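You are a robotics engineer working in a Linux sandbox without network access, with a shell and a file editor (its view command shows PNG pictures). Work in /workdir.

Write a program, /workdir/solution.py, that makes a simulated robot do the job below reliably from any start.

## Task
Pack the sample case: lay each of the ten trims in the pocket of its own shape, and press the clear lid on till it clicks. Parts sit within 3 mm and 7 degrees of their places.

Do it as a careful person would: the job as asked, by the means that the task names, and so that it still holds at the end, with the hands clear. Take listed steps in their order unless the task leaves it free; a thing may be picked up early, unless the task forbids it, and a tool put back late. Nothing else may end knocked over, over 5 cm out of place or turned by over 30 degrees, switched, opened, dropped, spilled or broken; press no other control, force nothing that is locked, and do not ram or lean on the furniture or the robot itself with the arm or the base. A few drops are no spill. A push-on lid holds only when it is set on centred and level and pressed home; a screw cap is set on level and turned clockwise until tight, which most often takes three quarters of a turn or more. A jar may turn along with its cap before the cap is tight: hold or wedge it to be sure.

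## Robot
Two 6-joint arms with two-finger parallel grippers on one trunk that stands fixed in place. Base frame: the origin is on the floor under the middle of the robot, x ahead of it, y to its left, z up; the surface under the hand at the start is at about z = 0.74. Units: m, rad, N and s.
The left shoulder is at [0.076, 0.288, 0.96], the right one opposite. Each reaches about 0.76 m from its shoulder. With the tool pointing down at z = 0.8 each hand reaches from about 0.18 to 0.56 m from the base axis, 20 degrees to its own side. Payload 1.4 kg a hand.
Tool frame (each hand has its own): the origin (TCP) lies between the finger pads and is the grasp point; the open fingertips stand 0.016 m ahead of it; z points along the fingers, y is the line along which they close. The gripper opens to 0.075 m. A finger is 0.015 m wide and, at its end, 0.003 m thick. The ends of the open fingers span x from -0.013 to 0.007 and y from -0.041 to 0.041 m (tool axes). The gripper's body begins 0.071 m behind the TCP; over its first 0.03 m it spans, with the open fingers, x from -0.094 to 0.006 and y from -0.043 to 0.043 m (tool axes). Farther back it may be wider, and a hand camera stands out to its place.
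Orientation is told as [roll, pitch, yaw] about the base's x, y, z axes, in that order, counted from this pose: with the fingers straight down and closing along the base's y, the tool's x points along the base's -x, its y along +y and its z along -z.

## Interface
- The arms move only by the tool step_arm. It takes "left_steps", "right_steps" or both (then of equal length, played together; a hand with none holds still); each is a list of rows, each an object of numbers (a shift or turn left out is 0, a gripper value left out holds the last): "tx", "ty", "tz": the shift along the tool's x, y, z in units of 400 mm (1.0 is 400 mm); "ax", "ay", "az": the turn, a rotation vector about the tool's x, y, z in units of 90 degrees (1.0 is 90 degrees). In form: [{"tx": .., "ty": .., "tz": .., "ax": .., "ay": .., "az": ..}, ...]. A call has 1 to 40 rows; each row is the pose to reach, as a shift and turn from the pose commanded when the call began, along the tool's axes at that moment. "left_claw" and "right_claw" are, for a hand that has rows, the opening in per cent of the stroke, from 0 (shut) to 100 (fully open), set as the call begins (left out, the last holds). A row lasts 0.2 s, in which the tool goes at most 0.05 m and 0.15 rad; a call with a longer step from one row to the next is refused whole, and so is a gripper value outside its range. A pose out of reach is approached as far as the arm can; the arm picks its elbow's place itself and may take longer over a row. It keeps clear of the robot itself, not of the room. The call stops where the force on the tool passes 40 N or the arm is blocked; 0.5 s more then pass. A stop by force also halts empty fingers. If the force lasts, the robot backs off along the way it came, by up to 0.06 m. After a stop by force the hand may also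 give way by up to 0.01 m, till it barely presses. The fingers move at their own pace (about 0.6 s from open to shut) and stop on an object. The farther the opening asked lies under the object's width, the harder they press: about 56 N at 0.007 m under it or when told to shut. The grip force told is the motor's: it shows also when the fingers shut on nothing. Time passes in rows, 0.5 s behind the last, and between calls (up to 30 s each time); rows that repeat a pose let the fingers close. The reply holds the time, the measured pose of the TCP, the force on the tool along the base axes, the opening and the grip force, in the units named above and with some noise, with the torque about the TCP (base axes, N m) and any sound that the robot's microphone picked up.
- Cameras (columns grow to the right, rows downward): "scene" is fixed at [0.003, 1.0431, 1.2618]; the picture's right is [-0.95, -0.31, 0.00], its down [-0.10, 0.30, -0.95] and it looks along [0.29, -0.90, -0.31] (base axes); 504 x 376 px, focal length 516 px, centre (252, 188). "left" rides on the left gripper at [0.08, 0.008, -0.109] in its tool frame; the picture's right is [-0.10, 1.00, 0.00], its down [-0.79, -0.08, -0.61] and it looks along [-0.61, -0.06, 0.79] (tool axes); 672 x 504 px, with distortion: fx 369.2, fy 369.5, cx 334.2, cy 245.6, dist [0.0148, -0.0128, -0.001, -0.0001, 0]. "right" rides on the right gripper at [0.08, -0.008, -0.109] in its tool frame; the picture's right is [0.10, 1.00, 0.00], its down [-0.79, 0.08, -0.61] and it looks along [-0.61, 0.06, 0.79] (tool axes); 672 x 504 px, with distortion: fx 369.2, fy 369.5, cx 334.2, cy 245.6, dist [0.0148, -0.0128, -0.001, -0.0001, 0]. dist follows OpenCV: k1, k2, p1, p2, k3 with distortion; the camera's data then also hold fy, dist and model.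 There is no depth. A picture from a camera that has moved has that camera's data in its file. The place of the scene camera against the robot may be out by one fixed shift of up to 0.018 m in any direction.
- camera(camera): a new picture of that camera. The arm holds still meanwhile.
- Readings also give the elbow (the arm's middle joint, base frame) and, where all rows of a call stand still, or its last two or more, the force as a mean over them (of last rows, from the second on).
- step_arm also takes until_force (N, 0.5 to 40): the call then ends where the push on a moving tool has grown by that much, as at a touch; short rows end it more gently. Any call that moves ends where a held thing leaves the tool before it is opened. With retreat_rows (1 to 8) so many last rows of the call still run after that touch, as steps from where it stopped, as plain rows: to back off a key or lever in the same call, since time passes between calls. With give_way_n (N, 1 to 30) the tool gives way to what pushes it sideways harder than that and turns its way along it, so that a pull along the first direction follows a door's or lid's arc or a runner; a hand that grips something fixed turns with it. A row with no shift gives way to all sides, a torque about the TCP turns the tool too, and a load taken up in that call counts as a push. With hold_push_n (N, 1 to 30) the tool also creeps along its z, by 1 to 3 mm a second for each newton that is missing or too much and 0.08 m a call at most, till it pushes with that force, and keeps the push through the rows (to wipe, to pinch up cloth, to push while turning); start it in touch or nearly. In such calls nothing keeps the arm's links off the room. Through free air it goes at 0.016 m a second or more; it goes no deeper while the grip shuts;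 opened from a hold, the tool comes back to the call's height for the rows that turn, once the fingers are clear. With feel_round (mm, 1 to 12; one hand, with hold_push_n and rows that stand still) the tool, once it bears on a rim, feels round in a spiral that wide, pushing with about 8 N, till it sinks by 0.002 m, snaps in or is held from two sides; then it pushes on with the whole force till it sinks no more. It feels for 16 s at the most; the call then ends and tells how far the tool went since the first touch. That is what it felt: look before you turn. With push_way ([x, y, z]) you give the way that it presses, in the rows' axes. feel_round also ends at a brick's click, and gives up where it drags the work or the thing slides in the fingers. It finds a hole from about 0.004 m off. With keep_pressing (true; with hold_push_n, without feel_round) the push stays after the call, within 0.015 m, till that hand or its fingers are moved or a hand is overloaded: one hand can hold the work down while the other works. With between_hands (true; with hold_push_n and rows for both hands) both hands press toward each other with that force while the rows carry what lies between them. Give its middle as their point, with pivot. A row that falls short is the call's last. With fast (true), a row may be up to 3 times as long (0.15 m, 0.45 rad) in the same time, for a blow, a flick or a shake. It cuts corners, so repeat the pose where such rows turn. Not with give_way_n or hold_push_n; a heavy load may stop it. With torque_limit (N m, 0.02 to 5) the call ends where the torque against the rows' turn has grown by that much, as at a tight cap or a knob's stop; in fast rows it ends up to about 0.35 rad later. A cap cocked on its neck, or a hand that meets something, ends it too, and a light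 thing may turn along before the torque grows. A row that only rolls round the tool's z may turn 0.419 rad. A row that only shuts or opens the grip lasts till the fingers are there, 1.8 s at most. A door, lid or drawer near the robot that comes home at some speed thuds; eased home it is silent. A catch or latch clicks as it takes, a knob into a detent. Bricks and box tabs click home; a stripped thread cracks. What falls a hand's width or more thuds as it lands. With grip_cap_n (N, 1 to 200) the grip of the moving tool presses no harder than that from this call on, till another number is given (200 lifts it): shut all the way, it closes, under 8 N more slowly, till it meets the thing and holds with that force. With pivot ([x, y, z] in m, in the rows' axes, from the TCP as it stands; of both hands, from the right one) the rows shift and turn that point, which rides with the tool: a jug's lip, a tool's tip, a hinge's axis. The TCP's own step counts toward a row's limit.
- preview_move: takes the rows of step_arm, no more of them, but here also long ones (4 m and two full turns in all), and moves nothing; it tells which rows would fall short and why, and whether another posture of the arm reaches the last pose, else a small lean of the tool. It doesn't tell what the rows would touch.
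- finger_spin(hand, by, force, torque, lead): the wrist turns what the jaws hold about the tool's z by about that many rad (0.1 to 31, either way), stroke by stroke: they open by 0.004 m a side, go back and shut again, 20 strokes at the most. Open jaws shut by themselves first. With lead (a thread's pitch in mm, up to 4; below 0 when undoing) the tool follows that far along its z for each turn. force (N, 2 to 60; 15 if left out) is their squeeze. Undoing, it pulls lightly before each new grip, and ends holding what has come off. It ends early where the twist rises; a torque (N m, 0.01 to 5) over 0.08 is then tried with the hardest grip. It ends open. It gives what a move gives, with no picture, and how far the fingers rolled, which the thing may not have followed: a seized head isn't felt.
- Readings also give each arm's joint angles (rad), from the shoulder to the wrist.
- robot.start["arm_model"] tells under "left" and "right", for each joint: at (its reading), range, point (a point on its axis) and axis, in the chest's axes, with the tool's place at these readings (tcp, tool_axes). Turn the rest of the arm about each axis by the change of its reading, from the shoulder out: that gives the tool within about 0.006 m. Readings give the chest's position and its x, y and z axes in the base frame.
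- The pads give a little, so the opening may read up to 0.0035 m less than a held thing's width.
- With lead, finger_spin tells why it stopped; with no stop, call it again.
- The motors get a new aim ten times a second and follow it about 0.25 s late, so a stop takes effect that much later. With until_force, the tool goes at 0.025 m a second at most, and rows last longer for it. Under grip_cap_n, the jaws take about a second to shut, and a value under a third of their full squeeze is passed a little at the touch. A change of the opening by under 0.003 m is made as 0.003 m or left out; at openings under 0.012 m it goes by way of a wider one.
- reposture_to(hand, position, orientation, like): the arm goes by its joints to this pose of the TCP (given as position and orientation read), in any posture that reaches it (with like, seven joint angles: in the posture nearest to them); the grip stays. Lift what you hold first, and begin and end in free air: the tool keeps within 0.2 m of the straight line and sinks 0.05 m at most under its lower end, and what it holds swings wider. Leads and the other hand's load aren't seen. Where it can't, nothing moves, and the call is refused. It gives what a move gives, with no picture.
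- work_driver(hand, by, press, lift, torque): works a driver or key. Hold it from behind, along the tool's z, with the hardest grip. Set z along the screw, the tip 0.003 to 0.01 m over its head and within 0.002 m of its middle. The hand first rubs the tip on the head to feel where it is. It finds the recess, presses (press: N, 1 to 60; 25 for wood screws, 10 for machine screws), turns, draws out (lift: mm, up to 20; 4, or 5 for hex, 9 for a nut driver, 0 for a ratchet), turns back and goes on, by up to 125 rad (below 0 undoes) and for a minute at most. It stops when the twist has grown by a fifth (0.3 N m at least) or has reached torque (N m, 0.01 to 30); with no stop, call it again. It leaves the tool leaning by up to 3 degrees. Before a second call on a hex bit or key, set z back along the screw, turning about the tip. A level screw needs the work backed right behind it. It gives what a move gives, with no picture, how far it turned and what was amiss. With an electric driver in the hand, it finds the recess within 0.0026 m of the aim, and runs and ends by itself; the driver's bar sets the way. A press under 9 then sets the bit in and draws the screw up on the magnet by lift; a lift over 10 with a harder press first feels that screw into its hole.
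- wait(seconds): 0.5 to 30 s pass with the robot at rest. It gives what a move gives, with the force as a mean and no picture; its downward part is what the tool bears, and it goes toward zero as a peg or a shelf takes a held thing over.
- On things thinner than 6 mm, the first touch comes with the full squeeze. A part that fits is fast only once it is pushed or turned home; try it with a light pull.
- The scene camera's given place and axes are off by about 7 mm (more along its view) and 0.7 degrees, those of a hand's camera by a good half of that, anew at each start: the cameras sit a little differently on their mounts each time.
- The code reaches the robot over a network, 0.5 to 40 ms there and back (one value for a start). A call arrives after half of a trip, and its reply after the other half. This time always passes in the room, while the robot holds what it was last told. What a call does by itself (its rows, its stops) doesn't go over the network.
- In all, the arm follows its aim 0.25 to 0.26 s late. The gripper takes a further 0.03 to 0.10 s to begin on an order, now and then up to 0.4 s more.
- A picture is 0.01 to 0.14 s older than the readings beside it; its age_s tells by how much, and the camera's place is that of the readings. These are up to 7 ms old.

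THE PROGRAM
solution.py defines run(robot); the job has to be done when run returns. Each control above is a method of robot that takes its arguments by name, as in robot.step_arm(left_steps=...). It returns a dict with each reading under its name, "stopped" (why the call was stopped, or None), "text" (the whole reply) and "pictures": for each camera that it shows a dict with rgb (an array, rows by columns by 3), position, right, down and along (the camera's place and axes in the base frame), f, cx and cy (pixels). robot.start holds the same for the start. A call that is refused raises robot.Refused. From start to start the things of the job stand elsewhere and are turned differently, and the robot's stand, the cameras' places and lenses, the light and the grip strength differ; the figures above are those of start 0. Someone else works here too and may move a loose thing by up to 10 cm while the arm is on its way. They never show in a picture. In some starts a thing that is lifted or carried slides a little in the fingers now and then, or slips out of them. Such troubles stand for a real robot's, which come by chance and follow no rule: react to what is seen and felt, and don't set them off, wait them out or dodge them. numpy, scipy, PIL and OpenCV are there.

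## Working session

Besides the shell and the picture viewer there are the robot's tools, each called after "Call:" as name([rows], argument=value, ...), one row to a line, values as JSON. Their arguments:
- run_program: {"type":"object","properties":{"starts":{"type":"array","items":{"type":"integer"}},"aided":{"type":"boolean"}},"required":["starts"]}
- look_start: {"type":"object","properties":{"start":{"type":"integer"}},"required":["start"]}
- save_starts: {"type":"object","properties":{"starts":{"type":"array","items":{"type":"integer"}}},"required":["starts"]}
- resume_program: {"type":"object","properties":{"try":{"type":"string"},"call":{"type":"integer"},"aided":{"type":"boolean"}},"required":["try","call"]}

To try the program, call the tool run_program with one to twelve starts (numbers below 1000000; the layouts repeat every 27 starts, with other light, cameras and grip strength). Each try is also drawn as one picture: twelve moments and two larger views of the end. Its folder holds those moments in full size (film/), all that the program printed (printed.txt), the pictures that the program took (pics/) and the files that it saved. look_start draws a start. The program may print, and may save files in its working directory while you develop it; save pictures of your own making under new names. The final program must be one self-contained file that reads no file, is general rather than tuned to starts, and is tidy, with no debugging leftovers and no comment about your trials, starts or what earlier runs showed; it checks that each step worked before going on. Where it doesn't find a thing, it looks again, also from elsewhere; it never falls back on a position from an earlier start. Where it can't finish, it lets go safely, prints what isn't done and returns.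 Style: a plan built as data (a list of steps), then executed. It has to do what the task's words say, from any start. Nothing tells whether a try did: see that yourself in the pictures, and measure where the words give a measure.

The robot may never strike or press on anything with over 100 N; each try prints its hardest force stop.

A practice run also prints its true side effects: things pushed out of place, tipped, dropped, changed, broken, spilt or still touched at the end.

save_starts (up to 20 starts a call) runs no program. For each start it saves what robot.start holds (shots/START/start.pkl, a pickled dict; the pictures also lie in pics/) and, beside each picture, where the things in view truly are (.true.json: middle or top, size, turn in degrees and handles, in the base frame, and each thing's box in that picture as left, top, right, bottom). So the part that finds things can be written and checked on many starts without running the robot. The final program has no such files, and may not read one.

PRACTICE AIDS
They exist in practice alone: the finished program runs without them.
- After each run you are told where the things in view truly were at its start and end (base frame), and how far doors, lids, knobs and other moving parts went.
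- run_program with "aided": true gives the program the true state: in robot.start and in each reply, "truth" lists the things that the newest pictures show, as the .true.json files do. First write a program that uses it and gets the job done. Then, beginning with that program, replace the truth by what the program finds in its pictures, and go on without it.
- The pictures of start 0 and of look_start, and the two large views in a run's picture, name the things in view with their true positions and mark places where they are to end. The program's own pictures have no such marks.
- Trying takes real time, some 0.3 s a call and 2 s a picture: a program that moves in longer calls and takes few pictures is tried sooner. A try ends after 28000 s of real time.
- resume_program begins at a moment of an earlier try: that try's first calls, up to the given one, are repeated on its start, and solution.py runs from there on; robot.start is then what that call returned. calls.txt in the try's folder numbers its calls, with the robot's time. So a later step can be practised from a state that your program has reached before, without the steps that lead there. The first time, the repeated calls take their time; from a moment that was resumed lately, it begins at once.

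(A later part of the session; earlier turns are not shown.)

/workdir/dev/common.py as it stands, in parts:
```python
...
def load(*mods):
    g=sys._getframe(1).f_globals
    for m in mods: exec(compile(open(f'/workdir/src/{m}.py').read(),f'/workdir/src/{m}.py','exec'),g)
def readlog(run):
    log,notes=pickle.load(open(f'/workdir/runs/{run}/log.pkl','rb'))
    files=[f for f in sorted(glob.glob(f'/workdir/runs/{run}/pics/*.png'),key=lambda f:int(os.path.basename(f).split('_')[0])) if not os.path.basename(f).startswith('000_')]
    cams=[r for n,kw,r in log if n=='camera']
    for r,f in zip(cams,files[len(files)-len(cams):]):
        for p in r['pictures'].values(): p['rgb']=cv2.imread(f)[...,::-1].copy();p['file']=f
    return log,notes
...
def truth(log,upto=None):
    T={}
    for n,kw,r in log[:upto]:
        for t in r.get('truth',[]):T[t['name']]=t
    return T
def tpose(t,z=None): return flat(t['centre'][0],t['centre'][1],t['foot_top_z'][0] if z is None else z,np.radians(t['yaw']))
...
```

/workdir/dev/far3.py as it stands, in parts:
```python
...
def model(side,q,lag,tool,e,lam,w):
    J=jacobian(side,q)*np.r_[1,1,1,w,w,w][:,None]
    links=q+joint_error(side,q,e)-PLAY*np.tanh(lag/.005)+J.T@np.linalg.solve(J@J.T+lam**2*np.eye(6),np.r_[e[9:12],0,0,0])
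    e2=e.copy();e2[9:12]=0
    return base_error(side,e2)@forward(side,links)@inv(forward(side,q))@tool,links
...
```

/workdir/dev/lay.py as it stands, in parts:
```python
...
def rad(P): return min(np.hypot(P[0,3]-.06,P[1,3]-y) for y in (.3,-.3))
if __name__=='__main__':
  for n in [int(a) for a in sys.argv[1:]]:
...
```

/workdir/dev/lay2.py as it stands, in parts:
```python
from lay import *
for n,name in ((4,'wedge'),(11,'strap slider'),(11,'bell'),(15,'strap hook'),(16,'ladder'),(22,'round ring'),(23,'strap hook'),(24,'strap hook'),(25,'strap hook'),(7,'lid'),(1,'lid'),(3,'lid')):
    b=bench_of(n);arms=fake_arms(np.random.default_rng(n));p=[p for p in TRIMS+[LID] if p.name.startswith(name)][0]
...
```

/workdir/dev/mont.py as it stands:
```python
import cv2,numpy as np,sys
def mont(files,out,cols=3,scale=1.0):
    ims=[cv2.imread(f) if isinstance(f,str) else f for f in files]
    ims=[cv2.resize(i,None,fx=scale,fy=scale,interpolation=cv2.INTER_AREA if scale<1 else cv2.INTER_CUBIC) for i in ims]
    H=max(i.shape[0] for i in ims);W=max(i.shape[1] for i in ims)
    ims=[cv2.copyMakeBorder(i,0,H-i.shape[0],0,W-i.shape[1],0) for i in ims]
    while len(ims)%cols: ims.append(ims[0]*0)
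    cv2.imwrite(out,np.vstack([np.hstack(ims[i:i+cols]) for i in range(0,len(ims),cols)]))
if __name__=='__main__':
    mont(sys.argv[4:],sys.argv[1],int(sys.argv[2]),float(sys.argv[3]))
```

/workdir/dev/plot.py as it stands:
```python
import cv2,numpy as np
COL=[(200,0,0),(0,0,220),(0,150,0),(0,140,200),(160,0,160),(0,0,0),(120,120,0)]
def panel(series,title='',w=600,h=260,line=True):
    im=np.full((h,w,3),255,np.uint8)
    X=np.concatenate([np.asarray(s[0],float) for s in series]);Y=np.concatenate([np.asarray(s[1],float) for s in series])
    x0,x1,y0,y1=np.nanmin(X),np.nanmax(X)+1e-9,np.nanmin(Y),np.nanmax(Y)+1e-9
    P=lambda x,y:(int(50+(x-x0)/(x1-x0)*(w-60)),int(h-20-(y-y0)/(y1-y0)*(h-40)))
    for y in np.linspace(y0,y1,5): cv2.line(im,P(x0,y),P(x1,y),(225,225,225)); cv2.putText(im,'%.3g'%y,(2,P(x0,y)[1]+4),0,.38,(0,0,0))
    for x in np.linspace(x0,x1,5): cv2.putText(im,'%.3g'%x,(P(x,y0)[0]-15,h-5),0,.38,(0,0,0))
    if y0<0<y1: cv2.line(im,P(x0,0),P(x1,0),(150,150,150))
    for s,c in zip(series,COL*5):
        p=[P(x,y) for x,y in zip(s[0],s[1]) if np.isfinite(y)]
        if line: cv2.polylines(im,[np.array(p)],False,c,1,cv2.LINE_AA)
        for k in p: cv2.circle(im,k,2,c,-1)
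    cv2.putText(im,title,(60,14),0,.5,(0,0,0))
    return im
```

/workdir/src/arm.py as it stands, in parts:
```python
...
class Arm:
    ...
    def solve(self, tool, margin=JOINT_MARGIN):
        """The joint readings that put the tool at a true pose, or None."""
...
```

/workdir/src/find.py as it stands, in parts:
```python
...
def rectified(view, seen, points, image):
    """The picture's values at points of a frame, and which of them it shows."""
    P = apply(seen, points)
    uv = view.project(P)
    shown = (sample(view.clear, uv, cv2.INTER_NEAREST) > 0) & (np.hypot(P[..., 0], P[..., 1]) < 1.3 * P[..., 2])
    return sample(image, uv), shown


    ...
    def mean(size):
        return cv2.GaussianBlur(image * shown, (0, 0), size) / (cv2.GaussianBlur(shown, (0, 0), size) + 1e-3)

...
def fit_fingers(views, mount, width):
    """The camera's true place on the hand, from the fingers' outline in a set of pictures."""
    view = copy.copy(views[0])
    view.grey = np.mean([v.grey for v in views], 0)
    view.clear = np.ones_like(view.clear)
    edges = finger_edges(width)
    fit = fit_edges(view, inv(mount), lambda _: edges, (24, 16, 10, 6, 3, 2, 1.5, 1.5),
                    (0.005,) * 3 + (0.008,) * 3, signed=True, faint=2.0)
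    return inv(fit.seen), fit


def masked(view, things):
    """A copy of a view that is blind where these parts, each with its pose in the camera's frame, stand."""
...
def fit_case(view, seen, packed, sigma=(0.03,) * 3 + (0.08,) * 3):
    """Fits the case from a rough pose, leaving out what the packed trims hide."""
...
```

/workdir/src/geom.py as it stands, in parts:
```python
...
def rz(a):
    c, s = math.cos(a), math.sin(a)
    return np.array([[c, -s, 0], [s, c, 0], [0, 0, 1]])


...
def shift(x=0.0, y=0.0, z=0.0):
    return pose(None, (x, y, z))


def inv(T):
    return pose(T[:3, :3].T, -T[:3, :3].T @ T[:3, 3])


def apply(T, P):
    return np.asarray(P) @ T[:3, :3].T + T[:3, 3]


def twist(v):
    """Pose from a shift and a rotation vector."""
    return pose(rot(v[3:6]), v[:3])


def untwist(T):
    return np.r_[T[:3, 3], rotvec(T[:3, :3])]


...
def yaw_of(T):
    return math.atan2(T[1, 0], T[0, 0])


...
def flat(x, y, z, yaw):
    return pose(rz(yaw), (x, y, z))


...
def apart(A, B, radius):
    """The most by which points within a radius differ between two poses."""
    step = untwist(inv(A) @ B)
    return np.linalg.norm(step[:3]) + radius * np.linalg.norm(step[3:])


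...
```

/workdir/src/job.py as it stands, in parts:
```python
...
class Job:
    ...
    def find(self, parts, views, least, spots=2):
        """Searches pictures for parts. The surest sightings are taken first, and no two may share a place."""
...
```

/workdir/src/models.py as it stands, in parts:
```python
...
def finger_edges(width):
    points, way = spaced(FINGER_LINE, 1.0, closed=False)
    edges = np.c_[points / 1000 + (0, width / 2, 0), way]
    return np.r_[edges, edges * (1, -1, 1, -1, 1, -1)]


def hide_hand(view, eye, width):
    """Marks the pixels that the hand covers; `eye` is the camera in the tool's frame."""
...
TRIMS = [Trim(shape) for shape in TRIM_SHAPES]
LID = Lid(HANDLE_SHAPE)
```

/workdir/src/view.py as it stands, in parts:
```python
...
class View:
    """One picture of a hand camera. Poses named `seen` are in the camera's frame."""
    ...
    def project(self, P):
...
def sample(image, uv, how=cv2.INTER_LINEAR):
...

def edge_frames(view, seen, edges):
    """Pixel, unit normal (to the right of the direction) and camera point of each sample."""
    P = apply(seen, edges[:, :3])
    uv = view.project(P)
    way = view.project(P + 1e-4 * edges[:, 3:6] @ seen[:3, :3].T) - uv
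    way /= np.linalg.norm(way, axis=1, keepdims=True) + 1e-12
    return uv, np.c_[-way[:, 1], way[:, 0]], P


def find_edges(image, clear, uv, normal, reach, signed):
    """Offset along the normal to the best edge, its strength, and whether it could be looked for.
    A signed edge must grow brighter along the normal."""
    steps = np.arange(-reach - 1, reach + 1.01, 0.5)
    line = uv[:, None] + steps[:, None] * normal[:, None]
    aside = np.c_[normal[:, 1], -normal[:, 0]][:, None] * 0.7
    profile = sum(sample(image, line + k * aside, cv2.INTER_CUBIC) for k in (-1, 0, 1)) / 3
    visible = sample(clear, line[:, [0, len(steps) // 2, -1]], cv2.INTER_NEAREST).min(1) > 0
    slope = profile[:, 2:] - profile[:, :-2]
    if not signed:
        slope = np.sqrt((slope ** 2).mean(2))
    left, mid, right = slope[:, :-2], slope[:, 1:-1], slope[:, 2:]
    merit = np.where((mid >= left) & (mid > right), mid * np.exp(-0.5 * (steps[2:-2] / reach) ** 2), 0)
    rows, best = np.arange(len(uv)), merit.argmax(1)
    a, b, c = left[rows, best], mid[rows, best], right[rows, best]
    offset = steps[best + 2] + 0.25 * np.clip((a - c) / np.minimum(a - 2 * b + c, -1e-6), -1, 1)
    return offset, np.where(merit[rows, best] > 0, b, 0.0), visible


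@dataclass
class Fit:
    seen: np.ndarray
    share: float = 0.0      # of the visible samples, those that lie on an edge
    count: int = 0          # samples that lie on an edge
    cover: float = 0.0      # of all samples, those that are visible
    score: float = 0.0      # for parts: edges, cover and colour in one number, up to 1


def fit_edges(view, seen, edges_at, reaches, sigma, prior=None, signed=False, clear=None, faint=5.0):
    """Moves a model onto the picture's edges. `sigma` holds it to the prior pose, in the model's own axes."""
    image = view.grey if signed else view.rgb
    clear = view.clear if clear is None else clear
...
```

```bash
cd /workdir; cat > dev/mkbench.py <<'EOF'
# pictures that show the case, with the true poses of the trims relative to it -> out/bench_RUN.pkl
from common import *
load('geom','shapes','view','models','find','arm')
P={p.name:p for p in TRIMS+[LID]}
for run in sys.argv[1:]:
    log,notes=readlog(run);out=[]
    idx=[i for i,e in enumerate(log) if e[0]=='camera'];arms=[k for kind,c,p,k in notes if kind=='bench'][0]['arms']
    T={};ti=0;done=set()
    for kind,c,p,k in notes:
        if kind not in('held','seated','refit'): continue
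        i=idx[p-1]
        while ti<=i:
            for t in log[ti][2].get('truth',[]):T[t['name']]=t
            ti+=1
        now={t['name']:t for t in log[i][2].get('truth',[])}
        if (p,kind) in done: continue
        done.add((p,kind))
        pc=list(log[i][2]['pictures'].values())[0];v=View(pc);eye=arms[k['side']][1];hide_hand(v,eye,k['width'])
        case=tpose(T['sample case'],.761)
        poses={n:flat(*t['centre'][:2],t['centre'][2]-P[n].height/2,np.radians(t['yaw'])) for n,t in now.items() if n in P and n!='lid'}
        for n in poses:
            o=P[n].shape.outline;poses[n]=poses[n]@shift(*(-(o.max(0)+o.min(0))/2000))
        m=masked(v,[(P[n],inv(k['camera'])@x) for n,x in poses.items()])
        f=fit_case(m,inv(k['camera'])@case,{},(.004,)*3+(.02,)*3)
        if f.count<200 or f.share<.7: continue
        out.append(dict(kind=kind,pic=p,note=k,picture=pc,eye=eye,case_seen=f.seen,case=case,white=arms[k['side']][2],poses={n:inv(case)@x for n,x in poses.items()},tilt={n:now[n]['tilt'] for n in poses},count=f.count))
    pickle.dump(out,open(f'out/bench_{run}.pkl','wb'));print(run,len(out))
EOF
OMP_NUM_THREADS=1 python dev/mkbench.py 017_start0 017_start8
cat > /tmp/a.py <<'EOF'
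import sys; sys.path.append('/workdir/dev')
from common import *
B=pickle.load(open(f'out/bench_{sys.argv[1]}.pkl','rb'))
for b in B:
    k=b['note']
    if b['kind']=='held' and k['part'] in b['poses'] and int(sys.argv[2])<b['pic']<int(sys.argv[3]):
        true=b['case_seen']@b['poses'][k['part']];h=b['eye']@true
        print(b['pic'],k['part'][:9],'true in tool',(h[:3,3]*1e3).round(1),'tilt',b['tilt'][k['part']],'| est-true (tool axes)',((b['eye']@k['seen']-h)[:3,3]*1e3).round(1),'%.2f'%k['share'])
EOF
python /tmp/a.py 017_start0 0 175 | awk 'NR%1==0' | head -75
```

```text
017_start0 125
017_start8 298
33 wedge cor true in tool [-0.3 -0.3 21. ] tilt 3 | est-true (tool axes) [-0.8  0.4  0.4] 0.84
34 wedge cor true in tool [-0.5 -0.5 20.7] tilt 2 | est-true (tool axes) [ 0.7  0.3 -0.9] 0.91
35 wedge cor true in tool [-0.4  0.2 20.6] tilt 1 | est-true (tool axes) [ 0.6 -0.4 -1. ] 0.89
39 triangle  true in tool [-0.7  2.  19.8] tilt 1 | est-true (tool axes) [-0.2 -0.4  0.1] 0.91
40 triangle  true in tool [-0.8  1.5 19.7] tilt 1 | est-true (tool axes) [ 0.2 -0.1 -0.1] 0.86
41 triangle  true in tool [-0.8  1.7 20.1] tilt 0 | est-true (tool axes) [ 0.4 -0.2 -0.7] 0.82
45 bell cord true in tool [-9.5 -0.5 19.1] tilt 2 | est-true (tool axes) [0.2 0.5 0.5] 0.86
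46 bell cord true in tool [-9.2 -0.1 18.8] tilt 0 | est-true (tool axes) [ 2.6  0.1 -1.6] 0.70
47 bell cord true in tool [-8.6  0.2 18.9] tilt 2 | est-true (tool axes) [ 7.2 -0.5 -5.9] 0.71
48 bell cord true in tool [-6.3 -0.7 18.8] tilt 16 | est-true (tool axes) [ 3.7 -0.4 -6.4] 0.54
49 bell cord true in tool [-7.9 -0.7 19.1] tilt 8 | est-true (tool axes) [-0.8  0.  -0.4] 0.89
54 bell cord true in tool [-4.8 -0.4 23.3] tilt 2 | est-true (tool axes) [-0.9  0.5  0.8] 0.82
55 bell cord true in tool [-4.1 -0.4 22.5] tilt 2 | est-true (tool axes) [-0.7  0.4  0.8] 0.80
56 bell cord true in tool [-4.5 -0.4 22.8] tilt 3 | est-true (tool axes) [-1.3  0.6  1.4] 0.82
60 round rin true in tool [-0.3 -0.1 19. ] tilt 1 | est-true (tool axes) [-1.   0.1  1.2] 0.82
61 round rin true in tool [-0.7  0.2 19.2] tilt 0 | est-true (tool axes) [ 0.2 -0.4  0. ] 0.91
62 round rin true in tool [-0.6 -0.4 19.3] tilt 1 | est-true (tool axes) [-0.1  0.3  0.1] 0.97
66 strap hoo true in tool [-2.  -0.5 20.4] tilt 1 | est-true (tool axes) [ 1.  -0.4 -1.9] 0.70
67 strap hoo true in tool [-2.1 -0.1 20.2] tilt 1 | est-true (tool axes) [ 1.2 -0.8 -2. ] 0.64
68 strap hoo true in tool [-2.3 -0.4 20.9] tilt 1 | est-true (tool axes) [ 1.5 -0.6 -2.8] 0.64
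69 strap hoo true in tool [-2.  -0.6 20.8] tilt 2 | est-true (tool axes) [ 1.  -0.3 -2.6] 0.58
70 strap hoo true in tool [-2.3 -0.1 20.5] tilt 1 | est-true (tool axes) [ 1.5 -1.  -2.6] 0.66
71 strap hoo true in tool [-2.2 -0.3 20.2] tilt 2 | est-true (tool axes) [ 1.3 -0.7 -2. ] 0.62
72 strap hoo true in tool [-1.8 -0.2 20.5] tilt 1 | est-true (tool axes) [ 0.3 -0.8 -1.7] 0.62
76 strap hoo true in tool [-1.5  0.7 21.4] tilt 1 | est-true (tool axes) [ 0.7  0.2 -1.3] 0.71
77 strap hoo true in tool [-1.3  0.5 21.2] tilt 2 | est-true (tool axes) [ 0.8  0.3 -1.5] 0.62
78 strap hoo true in tool [-2.2  0.5 21.2] tilt 2 | est-true (tool axes) [ 1.4  0.4 -1.4] 0.64
88 strap buc true in tool [-10.7  -0.3  20.5] tilt 2 | est-true (tool axes) [-0.5  0.   0.1] 0.78
89 strap buc true in tool [-11.   -1.   20.1] tilt 1 | est-true (tool axes) [ 0.6  0.9 -0.5] 0.72
90 strap buc true in tool [-10.9  -1.   20.4] tilt 2 | est-true (tool axes) [ 0.7  1.3 -1.1] 0.72
94 strap buc true in tool [-4.9 -0.1 23.1] tilt 2 | est-true (tool axes) [ 0.1  0.1 -0.5] 0.86
95 strap buc true in tool [-4.8 -0.6 23.4] tilt 1 | est-true (tool axes) [-0.4  0.5 -0.3] 0.76
96 strap buc true in tool [-5.3 -0.5 23.2] tilt 0 | est-true (tool axes) [-0.6  0.4  0.8] 0.71
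102 strap sli true in tool [ 6.  -0.7 21.1] tilt 3 | est-true (tool axes) [ 0.8  0.8 -1.8] 0.78
103 strap sli true in tool [ 5.9 -0.3 20.8] tilt 1 | est-true (tool axes) [-0.8  0.5  1. ] 0.70
104 strap sli true in tool [ 6.  -0.6 20.8] tilt 1 | est-true (tool axes) [-0.5  0.6  0.4] 0.56
112 oval cord true in tool [-1.3  0.7 20.9] tilt 1 | est-true (tool axes) [ 1.1 -0.6 -0.2] 0.90
113 oval cord true in tool [-1.1 -0.1 21.2] tilt 1 | est-true (tool axes) [ 0.7  0.2 -0.3] 0.91
120 oval cord true in tool [-1.6 -0.1 22.2] tilt 1 | est-true (tool axes) [ 1.   0.4 -0.7] 0.91
121 oval cord true in tool [-1.1  0.2 21.9] tilt 1 | est-true (tool axes) [ 0.6 -0.1 -0.4] 0.96
128 oval cord true in tool [-3.3  0.5 19.2] tilt 1 | est-true (tool axes) [ 0.8 -0.3 -0.2] 0.88
129 oval cord true in tool [-2.5  0.  19.5] tilt 1 | est-true (tool axes) [ 0.   0.1 -0.5] 0.87
136 oval cord true in tool [-1.6  0.3 20.6] tilt 2 | est-true (tool axes) [ 0.3 -0.2 -1. ] 0.95
137 oval cord true in tool [-1.7 -0.5 20.6] tilt 1 | est-true (tool axes) [ 0.6  0.5 -1.1] 0.88
144 ladder lo true in tool [-6.6  1.7 17.6] tilt 0 | est-true (tool axes) [ 0.8 -1.  -1.3] 0.71
145 ladder lo true in tool [-6.7  1.1 17.3] tilt 2 | est-true (tool axes) [ 0.5 -0.1 -0.3] 0.93
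146 ladder lo true in tool [-6.   1.  17.5] tilt 0 | est-true (tool axes) [-0.7 -0.6 -0. ] 0.82
147 ladder lo true in tool [-6.7  1.4 17.1] tilt 4 | est-true (tool axes) [ 0.5 -0.6 -0.2] 0.84
148 ladder lo true in tool [-6.5  1.3 17. ] tilt 1 | est-true (tool axes) [ 0.2 -1.5  0. ] 0.73
149 ladder lo true in tool [-6.3  0.6 18. ] tilt 7 | est-true (tool axes) [ 1.1 -0.6 -2.6] 0.75
150 ladder lo true in tool [-6.3  0.6 17.5] tilt 5 | est-true (tool axes) [ 0.9 -0.4 -1.6] 0.78
151 ladder lo true in tool [-6.2  0.9 17.7] tilt 4 | est-true (tool axes) [ 0.4 -0.4 -1.4] 0.75
152 ladder lo true in tool [-6.6  1.6 17.4] tilt 3 | est-true (tool axes) [ 0.4 -0.7 -0.4] 0.92
153 ladder lo true in tool [-6.   1.9 18.2] tilt 1 | est-true (tool axes) [-0.4 -1.  -1. ] 0.79
154 ladder lo true in tool [-6.4  1.8 17.3] tilt 1 | est-true (tool axes) [-0.1 -1.  -0.2] 0.85
155 ladder lo true in tool [-6.2  1.  17.2] tilt 1 | est-true (tool axes) [-0.1 -0.1 -0.1] 0.95
156 ladder lo true in tool [-5.7  1.7 17.8] tilt 1 | est-true (tool axes) [-0.7 -0.6 -0.6] 0.88
157 ladder lo true in tool [-6.1  1.7 17.1] tilt 1 | est-true (tool axes) [-0.3 -0.7  0.1] 0.74
158 ladder lo true in tool [-6.4  1.1 17.6] tilt 1 | est-true (tool axes) [-0.3 -0.2 -0.3] 0.87
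167 ladder lo true in tool [-0.   0.2 20.2] tilt 2 | est-true (tool axes) [-1.1 -0.   0.9] 0.74
168 ladder lo true in tool [-0.   0.1 20.5] tilt 2 | est-true (tool axes) [-0.2  0.1 -0.7] 0.91
169 ladder lo true in tool [-0.3 -0.3 20.6] tilt 2 | est-true (tool axes) [ 1.7  0.3 -2.9] 0.77
170 ladder lo true in tool [-0.1 -0.7 20.4] tilt 2 | est-true (tool axes) [ 1.4  0.7 -2.7] 0.84
171 ladder lo true in tool [ 0.3 -0.2 20.2] tilt 2 | est-true (tool axes) [ 2.8  0.2 -4.6] 0.78
172 ladder lo true in tool [ 0.2 -0.9 20.3] tilt 4 | est-true (tool axes) [-0.1  1.  -1. ] 0.86
173 ladder lo true in tool [ 0.1 -0.1 20. ] tilt 0 | est-true (tool axes) [-0.5  0.2 -0.2] 0.93
```

```bash
cd /workdir; cp -r src src_017; python - <<'EOF'
s=open('src/view.py').read()
i=s.index('def edge_frames')
s=s[:i]+'''def edge_frames(view, seen, edges):
    """Pixel and unit normal (to the right of the direction) of each sample, and
    how far it moves along that normal for a shift and turn of the model."""
    P = apply(seen, edges[:, :3])
    uv = view.project(P)
    way = view.project(P + 1e-4 * edges[:, 3:6] @ seen[:3, :3].T) - uv
    way /= np.linalg.norm(way, axis=1, keepdims=True) + 1e-12
    normal = np.c_[-way[:, 1], way[:, 0]]
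    scaled = normal * view.focal / P[:, 2:]
    pull = np.c_[scaled, -(scaled * P[:, :2]).sum(1) / P[:, 2]] @ seen[:3, :3]
    return uv, normal, np.c_[pull, np.cross(edges[:, :3], pull)]


def find_edges(view, uv, normal, reach, signed):
    """Offsets along the normal to the three strongest edges, their strengths, and whether they
    could be looked for. A signed edge must grow brighter along the normal."""
    steps = np.arange(-reach - 1, reach + 1.01, 0.5)
    line = uv[:, None] + steps[:, None] * normal[:, None]
    aside = np.c_[normal[:, 1], -normal[:, 0]][:, None] * 0.7
    profile = sum(sample(view.grey if signed else view.rgb, line + k * aside, cv2.INTER_CUBIC) for k in (-1, 0, 1)) / 3
    clear = sample(view.clear, line, cv2.INTER_NEAREST) > 0
    slope = profile[:, 2:] - profile[:, :-2]
    if not signed:
        slope = np.sqrt((slope ** 2).mean(2))
    left, mid, right = slope[:, :-2], slope[:, 1:-1], slope[:, 2:]
    strength = np.where((mid >= left) & (mid > right) & clear[:, :-4] & clear[:, 4:], mid, 0)
    offset = steps[2:-2] + 0.25 * np.clip((left - right) / np.minimum(left - 2 * mid + right, -1e-6), -1, 1)
    best = np.argsort(-strength, 1)[:, :3]
    visible = clear[:, np.abs(steps) < 2.1].all(1)
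    return np.take_along_axis(offset, best, 1), np.take_along_axis(strength, best, 1) * visible[:, None], visible


@dataclass
class Fit:
    place: np.ndarray
    share: float = 0.0      # of the visible samples, those that lie on an edge
    count: int = 0          # samples that lie on an edge
    cover: float = 0.0      # of all samples, those that are visible
    score: float = 0.0      # for parts: edges and colour in one number, up to 1


EDGE_NOISE, EDGE_SWELL = 1.3, 0.3       # pixels: of one sample, and by which blur moves all edges outward
TRIALS = np.r_[np.zeros((1, 7)), np.random.default_rng(0).normal(size=(39, 7))]


def fit_edges(views, place, edges_at, reaches, sigma, prior=None, signed=False, faint=3.0, turn=0.0):
    """Moves a model onto the edges of one or more pictures, trying many first steps while the reach is long.
    `sigma` holds it to the prior pose, along and about the model's own axes turned by `turn`."""
    prior = place if prior is None else prior
    axes = np.eye(7)
    axes[:6, :6] = np.kron(np.eye(2), rz(turn))
    hold = axes @ np.diag(1 / np.square((*sigma, EDGE_SWELL))) @ axes.T
    fit = Fit(place)
    for reach in reaches:
        sights = []
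        for view in views:
            seen = inv(view.camera) @ place
            uv, normal, slopes = edge_frames(view, seen, edges_at(seen))
            sights.append((np.c_[slopes, np.ones(len(uv))], *find_edges(view, uv, normal, reach, signed)))
        J, offset, strength, visible = map(np.concatenate, zip(*sights))
        found = strength[:, 0] > faint
        if found.sum() < 8:
            return Fit(place)
        J, offset, strength = J[found], offset[found], strength[found]
        trust = (strength > faint) * np.minimum(1, strength / (3 * faint)) * (strength / strength[:, :1]) ** WEAK
        away, rows = np.r_[untwist(inv(prior) @ place), 0], np.arange(len(J))
        products = (J[:, :, None] * J[:, None]).reshape(-1, 49)
        spread = np.linalg.cholesky(np.linalg.inv(hold + J.T @ J / len(J) / (0.25 * reach) ** 2))
        steps = TRIALS[:None if reach > 2 else 1] @ spread.T
        fine = max(0.5, 0.1 * reach)
        for scale in np.geomspace(max(0.25 * reach, 0.8), fine, 5):
            merit = trust * np.exp(-0.5 * ((offset - (steps @ J.T)[..., None]) / scale) ** 2)
            weight, target = merit.max(2) / EDGE_NOISE ** 2, offset[rows, merit.argmax(2)]
            information = (weight @ products).reshape(-1, 7, 7) + hold
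            steps = np.linalg.solve(information, ((weight * target) @ J - hold @ away)[..., None])[..., 0]
        worth = weight.sum(1) * fine ** 2 - 0.5 * np.sum((steps + away) @ hold * (steps + away), 1)
        step = steps[worth.argmax()]
        place = place @ twist(step)
        on_edge = np.any((np.abs(offset - (J @ step)[:, None]) < 0.6) & (trust > 0), 1).sum()
        fit = Fit(place, on_edge / visible.sum(), int(on_edge), visible.mean())
    return fit
WEAK=0.3
'''
open('src/view.py','w').write(s)
s=open('src/find.py').read()
s=s.replace('''    view.clear = np.ones_like(view.clear)
    edges = finger_edges(width)
    fit = fit_edges(view, inv(mount), lambda _: edges, (24, 16, 10, 6, 3, 2, 1.5, 1.5),
                    (0.005,) * 3 + (0.008,) * 3, signed=True, faint=2.0)
    return inv(fit.seen), fit
''','''    view.clear, view.camera = np.ones_like(view.clear), mount
    edges = finger_edges(width)
    fit = fit_edges([view], np.eye(4), lambda _: edges, (24, 12, 6, 3, 2, 1.5), (0.005,) * 3 + (0.008,) * 3,
                    signed=True, faint=2.0)
    return inv(fit.place) @ mount, fit
''')
open('src/find.py','w').write(s)
EOF
cat > dev/bh.py <<'EOF'
# benchmark of held and seated fits
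from common import *
import time
load('geom','shapes','view','models','find','arm')
P={p.name:p for p in TRIMS}
B=[b for r in ('017_start0','017_start8') for b in pickle.load(open(f'out/bench_{r}.pkl','rb'))]
for b in B:
    v=b['view']=View(b['picture']);hide_hand(v,b['eye'],b['note']['width']);v.camera=inv(b['case_seen']);v.white=b['white']
def stats(name,E,S):
    E=np.array(E);print(name,len(E),'med',np.median(E,0).round(1),'rms',np.sqrt((E**2).mean(0)).round(2),'lat>1.5: %.3f'%(np.hypot(E[:,0],E[:,1])>1.5).mean(),'share',np.percentile(S,[2,10,50]).round(2))
def held(sigma,noise=(1,.5,.6),reaches=(7,3,1.5),every=2):
    rng=np.random.default_rng(1);E=[];S=[]
    for b in B[::every]:
        n=b['note']['part']
        if b['kind']!='held' or n not in b['poses'] or b['tilt'][n]>2: continue
        true=b['poses'][n];tool=b['view'].camera@inv(b['eye']);turn=yaw_of(inv(true)@tool)
        d=rz(yaw_of(tool))@(rng.normal(size=3)*noise)/1e3
        f=fit_edges([b['view']],shift(*d)@true,P[n].edges,reaches,sigma,turn=turn)
        e=untwist(inv(true)@f.place)*1e3;e[:3]=rz(-yaw_of(tool))@(f.place-true)[:3,3]*1e3
        if 'round ring'==n:e[5]=0
        E.append(e);S.append(f.share)
    return E,S
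def seated(sigma,reaches=(5,2.5,1.5),feet=False):
    E=[];S=[]
    for b in B[::3]:
        for n,true in b['poses'].items():
            if abs(true[2,3]+.005)<.0006 and b['tilt'][n]==0 and rectified(b['view'],b['case_seen']@true,P[n].face,b['view'].clear)[1].mean()>.95:
                seat=min(P[n].seats,key=lambda s:apart(s,true,1))
                f=fit_edges([b['view']],seat,lambda s:P[n].edges(s,feet),reaches,sigma)
                e=untwist(inv(true)@f.place)*1e3
                if 'round ring'==n:e[5]=0
                E.append(e);S.append(f.share)
    return E,S
if __name__=='__main__':
  for EDGE_NOISE,EDGE_SWELL,WEAK in [(1.3,.3,.3),(1.3,.01,.3),(.7,.3,.3),(2,.3,.3),(1.3,.3,0),(1.3,.3,1)]:
    print(EDGE_NOISE,EDGE_SWELL,WEAK);t=time.time()
    stats(' held',*held((.002,.0007,.0006,.02,.03,.02)));print('  %.1fs'%(time.time()-t),end='')
    stats(' free',*held((.002,.002,.003,.04,.04,.04)))
EOF
OMP_NUM_THREADS=1 python dev/bh.py
```

```text
bash:  4909 Killed                     OMP_NUM_THREADS=1 python dev/bh.py
```

```bash
cd /workdir; free -g | head -2; python - <<'EOF'
s=open('dev/bh.py').read()
s=s.replace("for b in B:\n    v=b['view']=View(b['picture']);","B=B[::2]\nfor b in B:\n    v=b['view']=View(b['picture']);del v.tint,b['picture'];").replace('every=2','every=1').replace('B[::3]','B[::2]')
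open('dev/bh.py','w').write(s)
EOF
OMP_NUM_THREADS=1 python dev/bh.py
```

```text
               total        used        free      shared  buff/cache   available
Mem:               3           0           3           0           0           3
1.3 0.3 0.3
 held 112 med [-0.1 -0.1  0.1 -1.4 -1.8  0. ] rms [ 0.75  0.4   0.44 11.17 10.82  5.54] lat>1.5: 0.062 share [0.63 0.8  0.91]
  1.3s free 112 med [ 0.1 -0.1  0.4 -2.3 -2.5  0. ] rms [ 0.75  0.46  0.73 16.33 12.64  6.62] lat>1.5: 0.045 share [0.7  0.82 0.91]
1.3 0.01 0.3
 held 112 med [-0.1 -0.1  0.1 -0.4 -0.6  0. ] rms [ 0.72  0.41  0.42 11.96 11.06  5.32] lat>1.5: 0.054 share [0.58 0.76 0.88]
  1.4s free 112 med [ 0.1 -0.1  0.4 -0.8 -1.1  0. ] rms [ 0.7   0.48  0.69 14.2  12.1   7.31] lat>1.5: 0.062 share [0.61 0.78 0.89]
0.7 0.3 0.3
 held 112 med [ 0.  -0.1  0.2 -2.3 -1.   0. ] rms [ 0.82  0.43  0.57 16.16 12.81  6.81] lat>1.5: 0.071 share [0.66 0.82 0.91]
  1.4s free 112 med [ 0.1 -0.1  0.4 -4.3 -2.4  0. ] rms [ 0.89  0.5   0.9  24.78 16.42  9.14] lat>1.5: 0.125 share [0.71 0.82 0.91]
2 0.3 0.3
 held 112 med [-0.2 -0.1  0.  -1.1 -0.6  0. ] rms [0.74 0.38 0.44 9.32 8.33 4.67] lat>1.5: 0.062 share [0.61 0.76 0.89]
  1.3s free 112 med [ 0.1 -0.   0.4 -2.3 -2.   0. ] rms [ 0.64  0.44  0.62 11.73 10.46  6.09] lat>1.5: 0.027 share [0.67 0.8  0.91]
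1.3 0.3 0
 held 112 med [-0.1 -0.1  0.1 -1.4 -1.7  0. ] rms [ 0.75  0.39  0.44 11.58 11.13  5.59] lat>1.5: 0.062 share [0.63 0.8  0.9 ]
  1.3s free 112 med [ 0.1 -0.1  0.4 -2.4 -2.3  0. ] rms [ 0.72  0.46  0.68 15.81 12.33  6.6 ] lat>1.5: 0.036 share [0.71 0.81 0.91]
1.3 0.3 1
 held 112 med [-0.1 -0.   0.1 -1.2 -1.9  0. ] rms [ 0.75  0.4   0.44 11.54 10.47  5.56] lat>1.5: 0.062 share [0.63 0.8  0.91]
  1.4s free 112 med [ 0.1 -0.   0.4 -2.9 -2.7  0. ] rms [ 0.77  0.48  0.73 15.95 12.89  7.03] lat>1.5: 0.071 share [0.7  0.82 0.91]
```

```bash
cd /workdir; python - <<'EOF'
s=open('src/view.py').read()
s=s.replace(" * (strength / strength[:, :1]) ** WEAK","").replace("WEAK=0.3\n","").replace("1.3, 0.3  ","1.8, 0.3  ")
open('src/view.py','w').write(s)
EOF
cat > /tmp/a.py <<'EOF'
import sys; sys.path.append('/workdir/dev')
from bh import *
stats('held',*held((.002,.001,.001,.02,.03,.03)))
stats('held big start err',*held((.004,.002,.004,.1,.1,.1),noise=(3,.5,2),reaches=(14,7,3,1.5)))
for feet in (False,True):
    E,S=seated((.002,.002,.003,.1,.1,.1),feet=feet);stats('seated free',E,S);print('   z pct',np.percentile(np.array(E)[:,2],[1,5,50,95,99]).round(1))
    E,S=seated((.002,.002,.0003,.005,.005,.1),feet=feet);stats('seated flat',E,S)
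EOF
OMP_NUM_THREADS=1 python /tmp/a.py
```

```text
held 112 med [-0.1 -0.1  0.2 -1.2 -0.9  0. ] rms [0.66 0.4  0.44 9.5  9.04 6.33] lat>1.5: 0.045 share [0.66 0.8  0.9 ]
held big start err 112 med [ 0.1 -0.1  0.4 -1.1 -2.9  0. ] rms [ 1.66  0.48  1.26 27.68 18.22  9.7 ] lat>1.5: 0.170 share [0.48 0.75 0.9 ]
seated free 230 med [-0.2 -0.   0.3  1.1 -0.3  0. ] rms [ 0.48  0.62  0.65 10.16 11.19  6.78] lat>1.5: 0.048 share [0.78 0.88 0.98]
   z pct [-0.8 -0.4  0.3  1.4  1.8]
seated flat 230 med [-0.   0.1  0.   0.   0.   0.1] rms [0.44 0.5  0.19 0.59 0.64 5.3 ] lat>1.5: 0.000 share [0.72 0.87 0.98]
seated free 230 med [-0.2 -0.1  0.4 -0.7 -0.3  0. ] rms [ 0.52  0.75  0.93 10.18 14.58  6.93] lat>1.5: 0.057 share [0.67 0.79 0.89]
   z pct [-1.  -0.6  0.4  1.6  3.6]
seated flat 230 med [-0.   0.1  0.  -0.   0.   0. ] rms [0.49 0.5  0.19 0.67 0.6  5.61] lat>1.5: 0.017 share [0.64 0.76 0.88]
```

```bash
cd /workdir; grep -E "wedge" runs/017_start8/dbg.txt | grep -v FAILED | awk '{t=$1+0; if (t>980) print}' | cut -c1-130 | head -60; python - <<'EOF'
import sys; sys.path.append('/workdir/dev')
from common import *
log,notes=pickle.load(open(f'runs/017_start8/log.pkl','rb'));last=None
for i,(n,kw,r) in enumerate(log):
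    for t in r.get('truth',[]):
        if t['name'].startswith('wedge'):
            k=(t['foot_top_z'][0]<.757,round(t['yaw']/30),t['tilt']>20,round(t['centre'][0],1))
            if k!=last: print(i,t['centre'],t['yaw'],t['tilt'],t['foot_top_z'])
            last=k
print(truth(log)['wedge cord lock'])
EOF
```

```text
986s c687 p165   refit wedge cord lock 0.92 0.92 1 [1.2 3.2 0.1 2.4 10.5 -7.8]
988s c689 p165 MOVE wedge cord lock right 10 90 firm direct 0.984
992s c692 p166   refit wedge cord lock 0.98 0.98 1 [0.4 -1.2 0.4 -0.6 1.2 1.8]
997s c695 p167   refit wedge cord lock 0.96 0.96 1 [0.5 -0.4 -1.8 2.3 2.9 -5]
1018s c707 p167 SETBACK the wedge cord lock was not gripped
1024s c712 p168 found wedge cord lock 0.8979 [0.5885 -0.1558 0.7402] -22 0.007
1024s c712 p168 MOVE wedge cord lock right 28 90 firm relay 3.4487
1029s c715 p169   refit wedge cord lock 0.98 0.98 1 [0.1 -1 -0.2 -5.2 -2.9 -5.7]
1033s c718 p170   refit wedge cord lock 0.86 0.43 1 [-0.4 1.7 -0.7 1.7 -7.3 2]
1067s c744 p172   refit wedge cord lock 0.9 0.9 1 [-0.5 -2.7 0.1 -3.7 -13.7 20.8]
1067s c744 p172 MOVE wedge cord lock right 0 0 firm direct 0.3042
1074s c747 p173   refit wedge cord lock 0.89 0.89 1 [-1.2 0.5 -1.3 -2.7 1.3 3]
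1078s c750 p174   refit wedge cord lock 0.95 0.95 0.91 [-0.3 -0.5 1 5.4 1.8 -2]
1099s c762 p174 SETBACK the wedge cord lock was not gripped
1109s c767 p175 found wedge cord lock 0.9011 [0.5452 -0.1516 0.7404] 23 0.0046
1109s c767 p175 MOVE wedge cord lock right -12 0 firm direct 0.6757
1116s c770 p176   refit wedge cord lock 0.85 0.85 1 [-1.1 -1.4 -0.7 0.5 0.1 6.9]
1120s c773 p177   refit wedge cord lock 0.87 0.87 0.94 [0.1 0.7 -0.3 -9.8 -0.5 -5.2]
1207s c830 p192 SETBACK the wedge cord lock does not go into its seat
1224s c844 p194   refit wedge cord lock 0.88 0.88 1 [-12 -2.4 -0.6 -8.9 -2.5 -54.7]
1838s c1275 p286 MOVE wedge cord lock right -24 0 firm direct 2.3294
1840s c1278 p287   refit wedge cord lock 0.71 0.71 1 [-0.2 0.4 -0.6 2.4 -0.2 -8.2]
1844s c1281 p288   refit wedge cord lock 0.75 0.75 0.76 [1 0.1 1.9 3.7 1 34.9]
1891s c1310 p291   refit wedge cord lock 0.85 0.85 1 [-13.2 -3.8 -0.3 0.5 1.4 -33.7]
1893s c1312 p291 MOVE wedge cord lock right 0 0 firm direct 2.3002
1896s c1315 p292   refit wedge cord lock 0.96 0.96 1 [-0.1 2.6 0.3 -4 2.2 -2.3]
1900s c1318 p293   refit wedge cord lock 0.94 0.94 0.9 [0.4 0.8 0.1 0.2 1.1 0.5]
1982s c1375 p308 SETBACK the wedge cord lock does not go into its seat
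1999s c1389 p310   refit wedge cord lock 0.9 0.9 1 [-8.1 -2.7 0.2 -1.1 -3 -37.2]
2001s c1391 p310 MOVE wedge cord lock right -12 0 firm direct 2.5038
2004s c1394 p311   refit wedge cord lock 0.92 0.92 1 [-0.1 1.5 0 -6.2 -0.3 3.2]
2008s c1397 p312   refit wedge cord lock 0.83 0.83 0.91 [0.9 0.2 0.2 -0.2 1.3 -1.4]
2039s c1425 p318   seated wedge cord lock 0.85 1 [0.7 -1.2 0.7 -18 35.4 29.5]
2059s c1432 p319   seated wedge cord lock 0.98 1 [1.1 -1.1 0.4 -0.2 -1.7 30.9]
2064s c1435 p320   seated wedge cord lock 0.99 1 [1.3 -1 0.1 -9.6 -0.3 28.6]
2078s c1444 p323   seated wedge cord lock 0.97 1 [1.1 -1.1 0.4 0.6 -0.8 31.7]
2084s c1447 p324   seated wedge cord lock 0.99 1 [1.2 -1.1 0.3 -10 -1.9 27.1]
2297s c1589 p354   seated wedge cord lock 0.99 1 [1.3 -1.3 0.1 -1.3 -3.8 30.2]
2303s c1592 p355   seated wedge cord lock 0.99 1 [1.2 -1.1 0.4 -10 -0.2 27.4]
2317s c1601 p358   seated wedge cord lock 0.97 1 [1.2 -1.2 0.3 -0.8 -2.3 29.5]
2320s c1604 p359   seated wedge cord lock 0.91 1 [1.9 -0.9 0.9 28.8 -82.8 32.5]
2365s c1626 p363   seated wedge cord lock 0.98 1 [1.2 -1.3 0.2 -1.1 -2.5 31]
2371s c1629 p364   seated wedge cord lock 0.99 1 [1.4 -0.9 0 -5.1 1.1 28.8]
2385s c1638 p367   seated wedge cord lock 0.99 1 [1.1 -1.1 0.4 1.6 -1.8 31.9]
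2388s c1641 p368   seated wedge cord lock 0.99 1 [0.8 -1 2.8 -6.8 -38.6 27.9]
2515s c1730 p387 MOVE wedge cord lock left 0 90 firm direct 0.0008
2517s c1733 p388   refit wedge cord lock 0.75 0.75 1 [-3.5 0.1 2.4 31 88 16.8]
2521s c1736 p389   refit wedge cord lock 0.79 0.79 1 [1.2 -0.2 -0.7 -15.4 3.7 -11.4]
2566s c1776 p399   seated wedge cord lock 0.96 1 [0.3 1.3 1.1 -0.3 7.7 -3.1]
2569s c1779 p400   seated wedge cord lock 0.91 1 [1.1 1 -0.3 7.3 -7.5 3.7]
2574s c1782 p401   seated wedge cord lock 0.98 1 [0.9 1.3 -0.1 -6.7 -1.1 -5.9]
2588s c1788 p403   seated wedge cord lock 0.97 1 [0.6 1.1 0.4 0.4 -2.2 -4.4]
2590s c1791 p404   seated wedge cord lock 0.94 1 [1.5 1.5 -0.2 11.2 -75.3 -5.1]
0 [0.567, -0.227, 0.746] 161.0 0 [0.74, 0.753]
628 [0.554, -0.233, 0.775] 160.0 2 [0.768, 0.782]
630 [0.298, 0.017, 0.811] -94.0 4 [0.804, 0.819]
675 [0.543, -0.227, 0.805] 160.0 4 [0.798, 0.813]
678 [0.558, -0.231, 0.757] 160.0 0 [0.75, 0.763]
699 [0.569, -0.208, 0.758] 162.0 90 [0.739, 0.776]
730 [0.579, -0.156, 0.777] 160.0 179 [0.77, 0.784]
732 [0.516, -0.191, 0.789] -163.0 176 [0.781, 0.796]
735 [0.531, -0.189, 0.756] -163.0 179 [0.75, 0.763]
785 [0.531, -0.155, 0.779] -162.0 178 [0.772, 0.786]
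787 [0.307, 0.029, 0.81] 84.0 179 [0.803, 0.817]
790 [0.297, 0.032, 0.774] 15.0 177 [0.767, 0.782]
793 [0.312, 0.041, 0.768] 89.0 178 [0.761, 0.775]
832 [0.532, -0.147, 0.81] -164.0 178 [0.803, 0.817]
835 [0.537, -0.152, 0.758] -157.0 177 [0.751, 0.766]
1291 [0.53, -0.157, 0.747] -167.0 180 [0.74, 0.753]
1293 [0.519, -0.163, 0.77] -167.0 177 [0.763, 0.777]
1295 [0.307, 0.028, 0.814] 82.0 179 [0.807, 0.821]
1298 [0.52, -0.154, 0.801] -169.0 178 [0.794, 0.808]
1301 [0.525, -0.159, 0.755] -160.0 178 [0.748, 0.763]
1322 [0.522, -0.162, 0.746] -165.0 180 [0.74, 0.753]
1330 [0.511, -0.165, 0.771] -165.0 178 [0.764, 0.778]
1332 [0.298, 0.025, 0.811] 87.0 177 [0.803, 0.818]
1377 [0.509, -0.168, 0.808] -166.0 180 [0.802, 0.815]
1380 [0.514, -0.169, 0.754] -162.0 178 [0.747, 0.761]
1401 [0.516, -0.168, 0.747] -166.0 180 [0.74, 0.753]
1403 [0.512, -0.17, 0.775] -166.0 180 [0.768, 0.782]
1405 [0.301, 0.025, 0.805] 87.0 177 [0.798, 0.813]
1420 [0.309, 0.041, 0.762] 90.0 180 [0.756, 0.769]
1742 [0.313, 0.039, 0.789] 91.0 179 [0.783, 0.796]
1750 [0.312, 0.04, 0.763] 90.0 180 [0.756, 0.769]
1753 [0.312, 0.042, 0.779] 91.0 177 [0.772, 0.787]
1756 [0.312, 0.04, 0.763] 90.0 180 [0.756, 0.769]
1759 [0.312, 0.041, 0.779] 91.0 178 [0.772, 0.786]
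1762 [0.312, 0.04, 0.763] 90.0 179 [0.756, 0.769]
1765 [0.314, 0.042, 0.781] 90.0 177 [0.773, 0.788]
1768 [0.312, 0.039, 0.763] 90.0 180 [0.756, 0.769]
{'name': 'wedge cord lock', 'centre': [0.312, 0.039, 0.762], 'size': [0.026, 0.036, 0.013], 'yaw': 90.0, 'tilt': 180, 'foot_top_z': [0.756, 0.769]}
```

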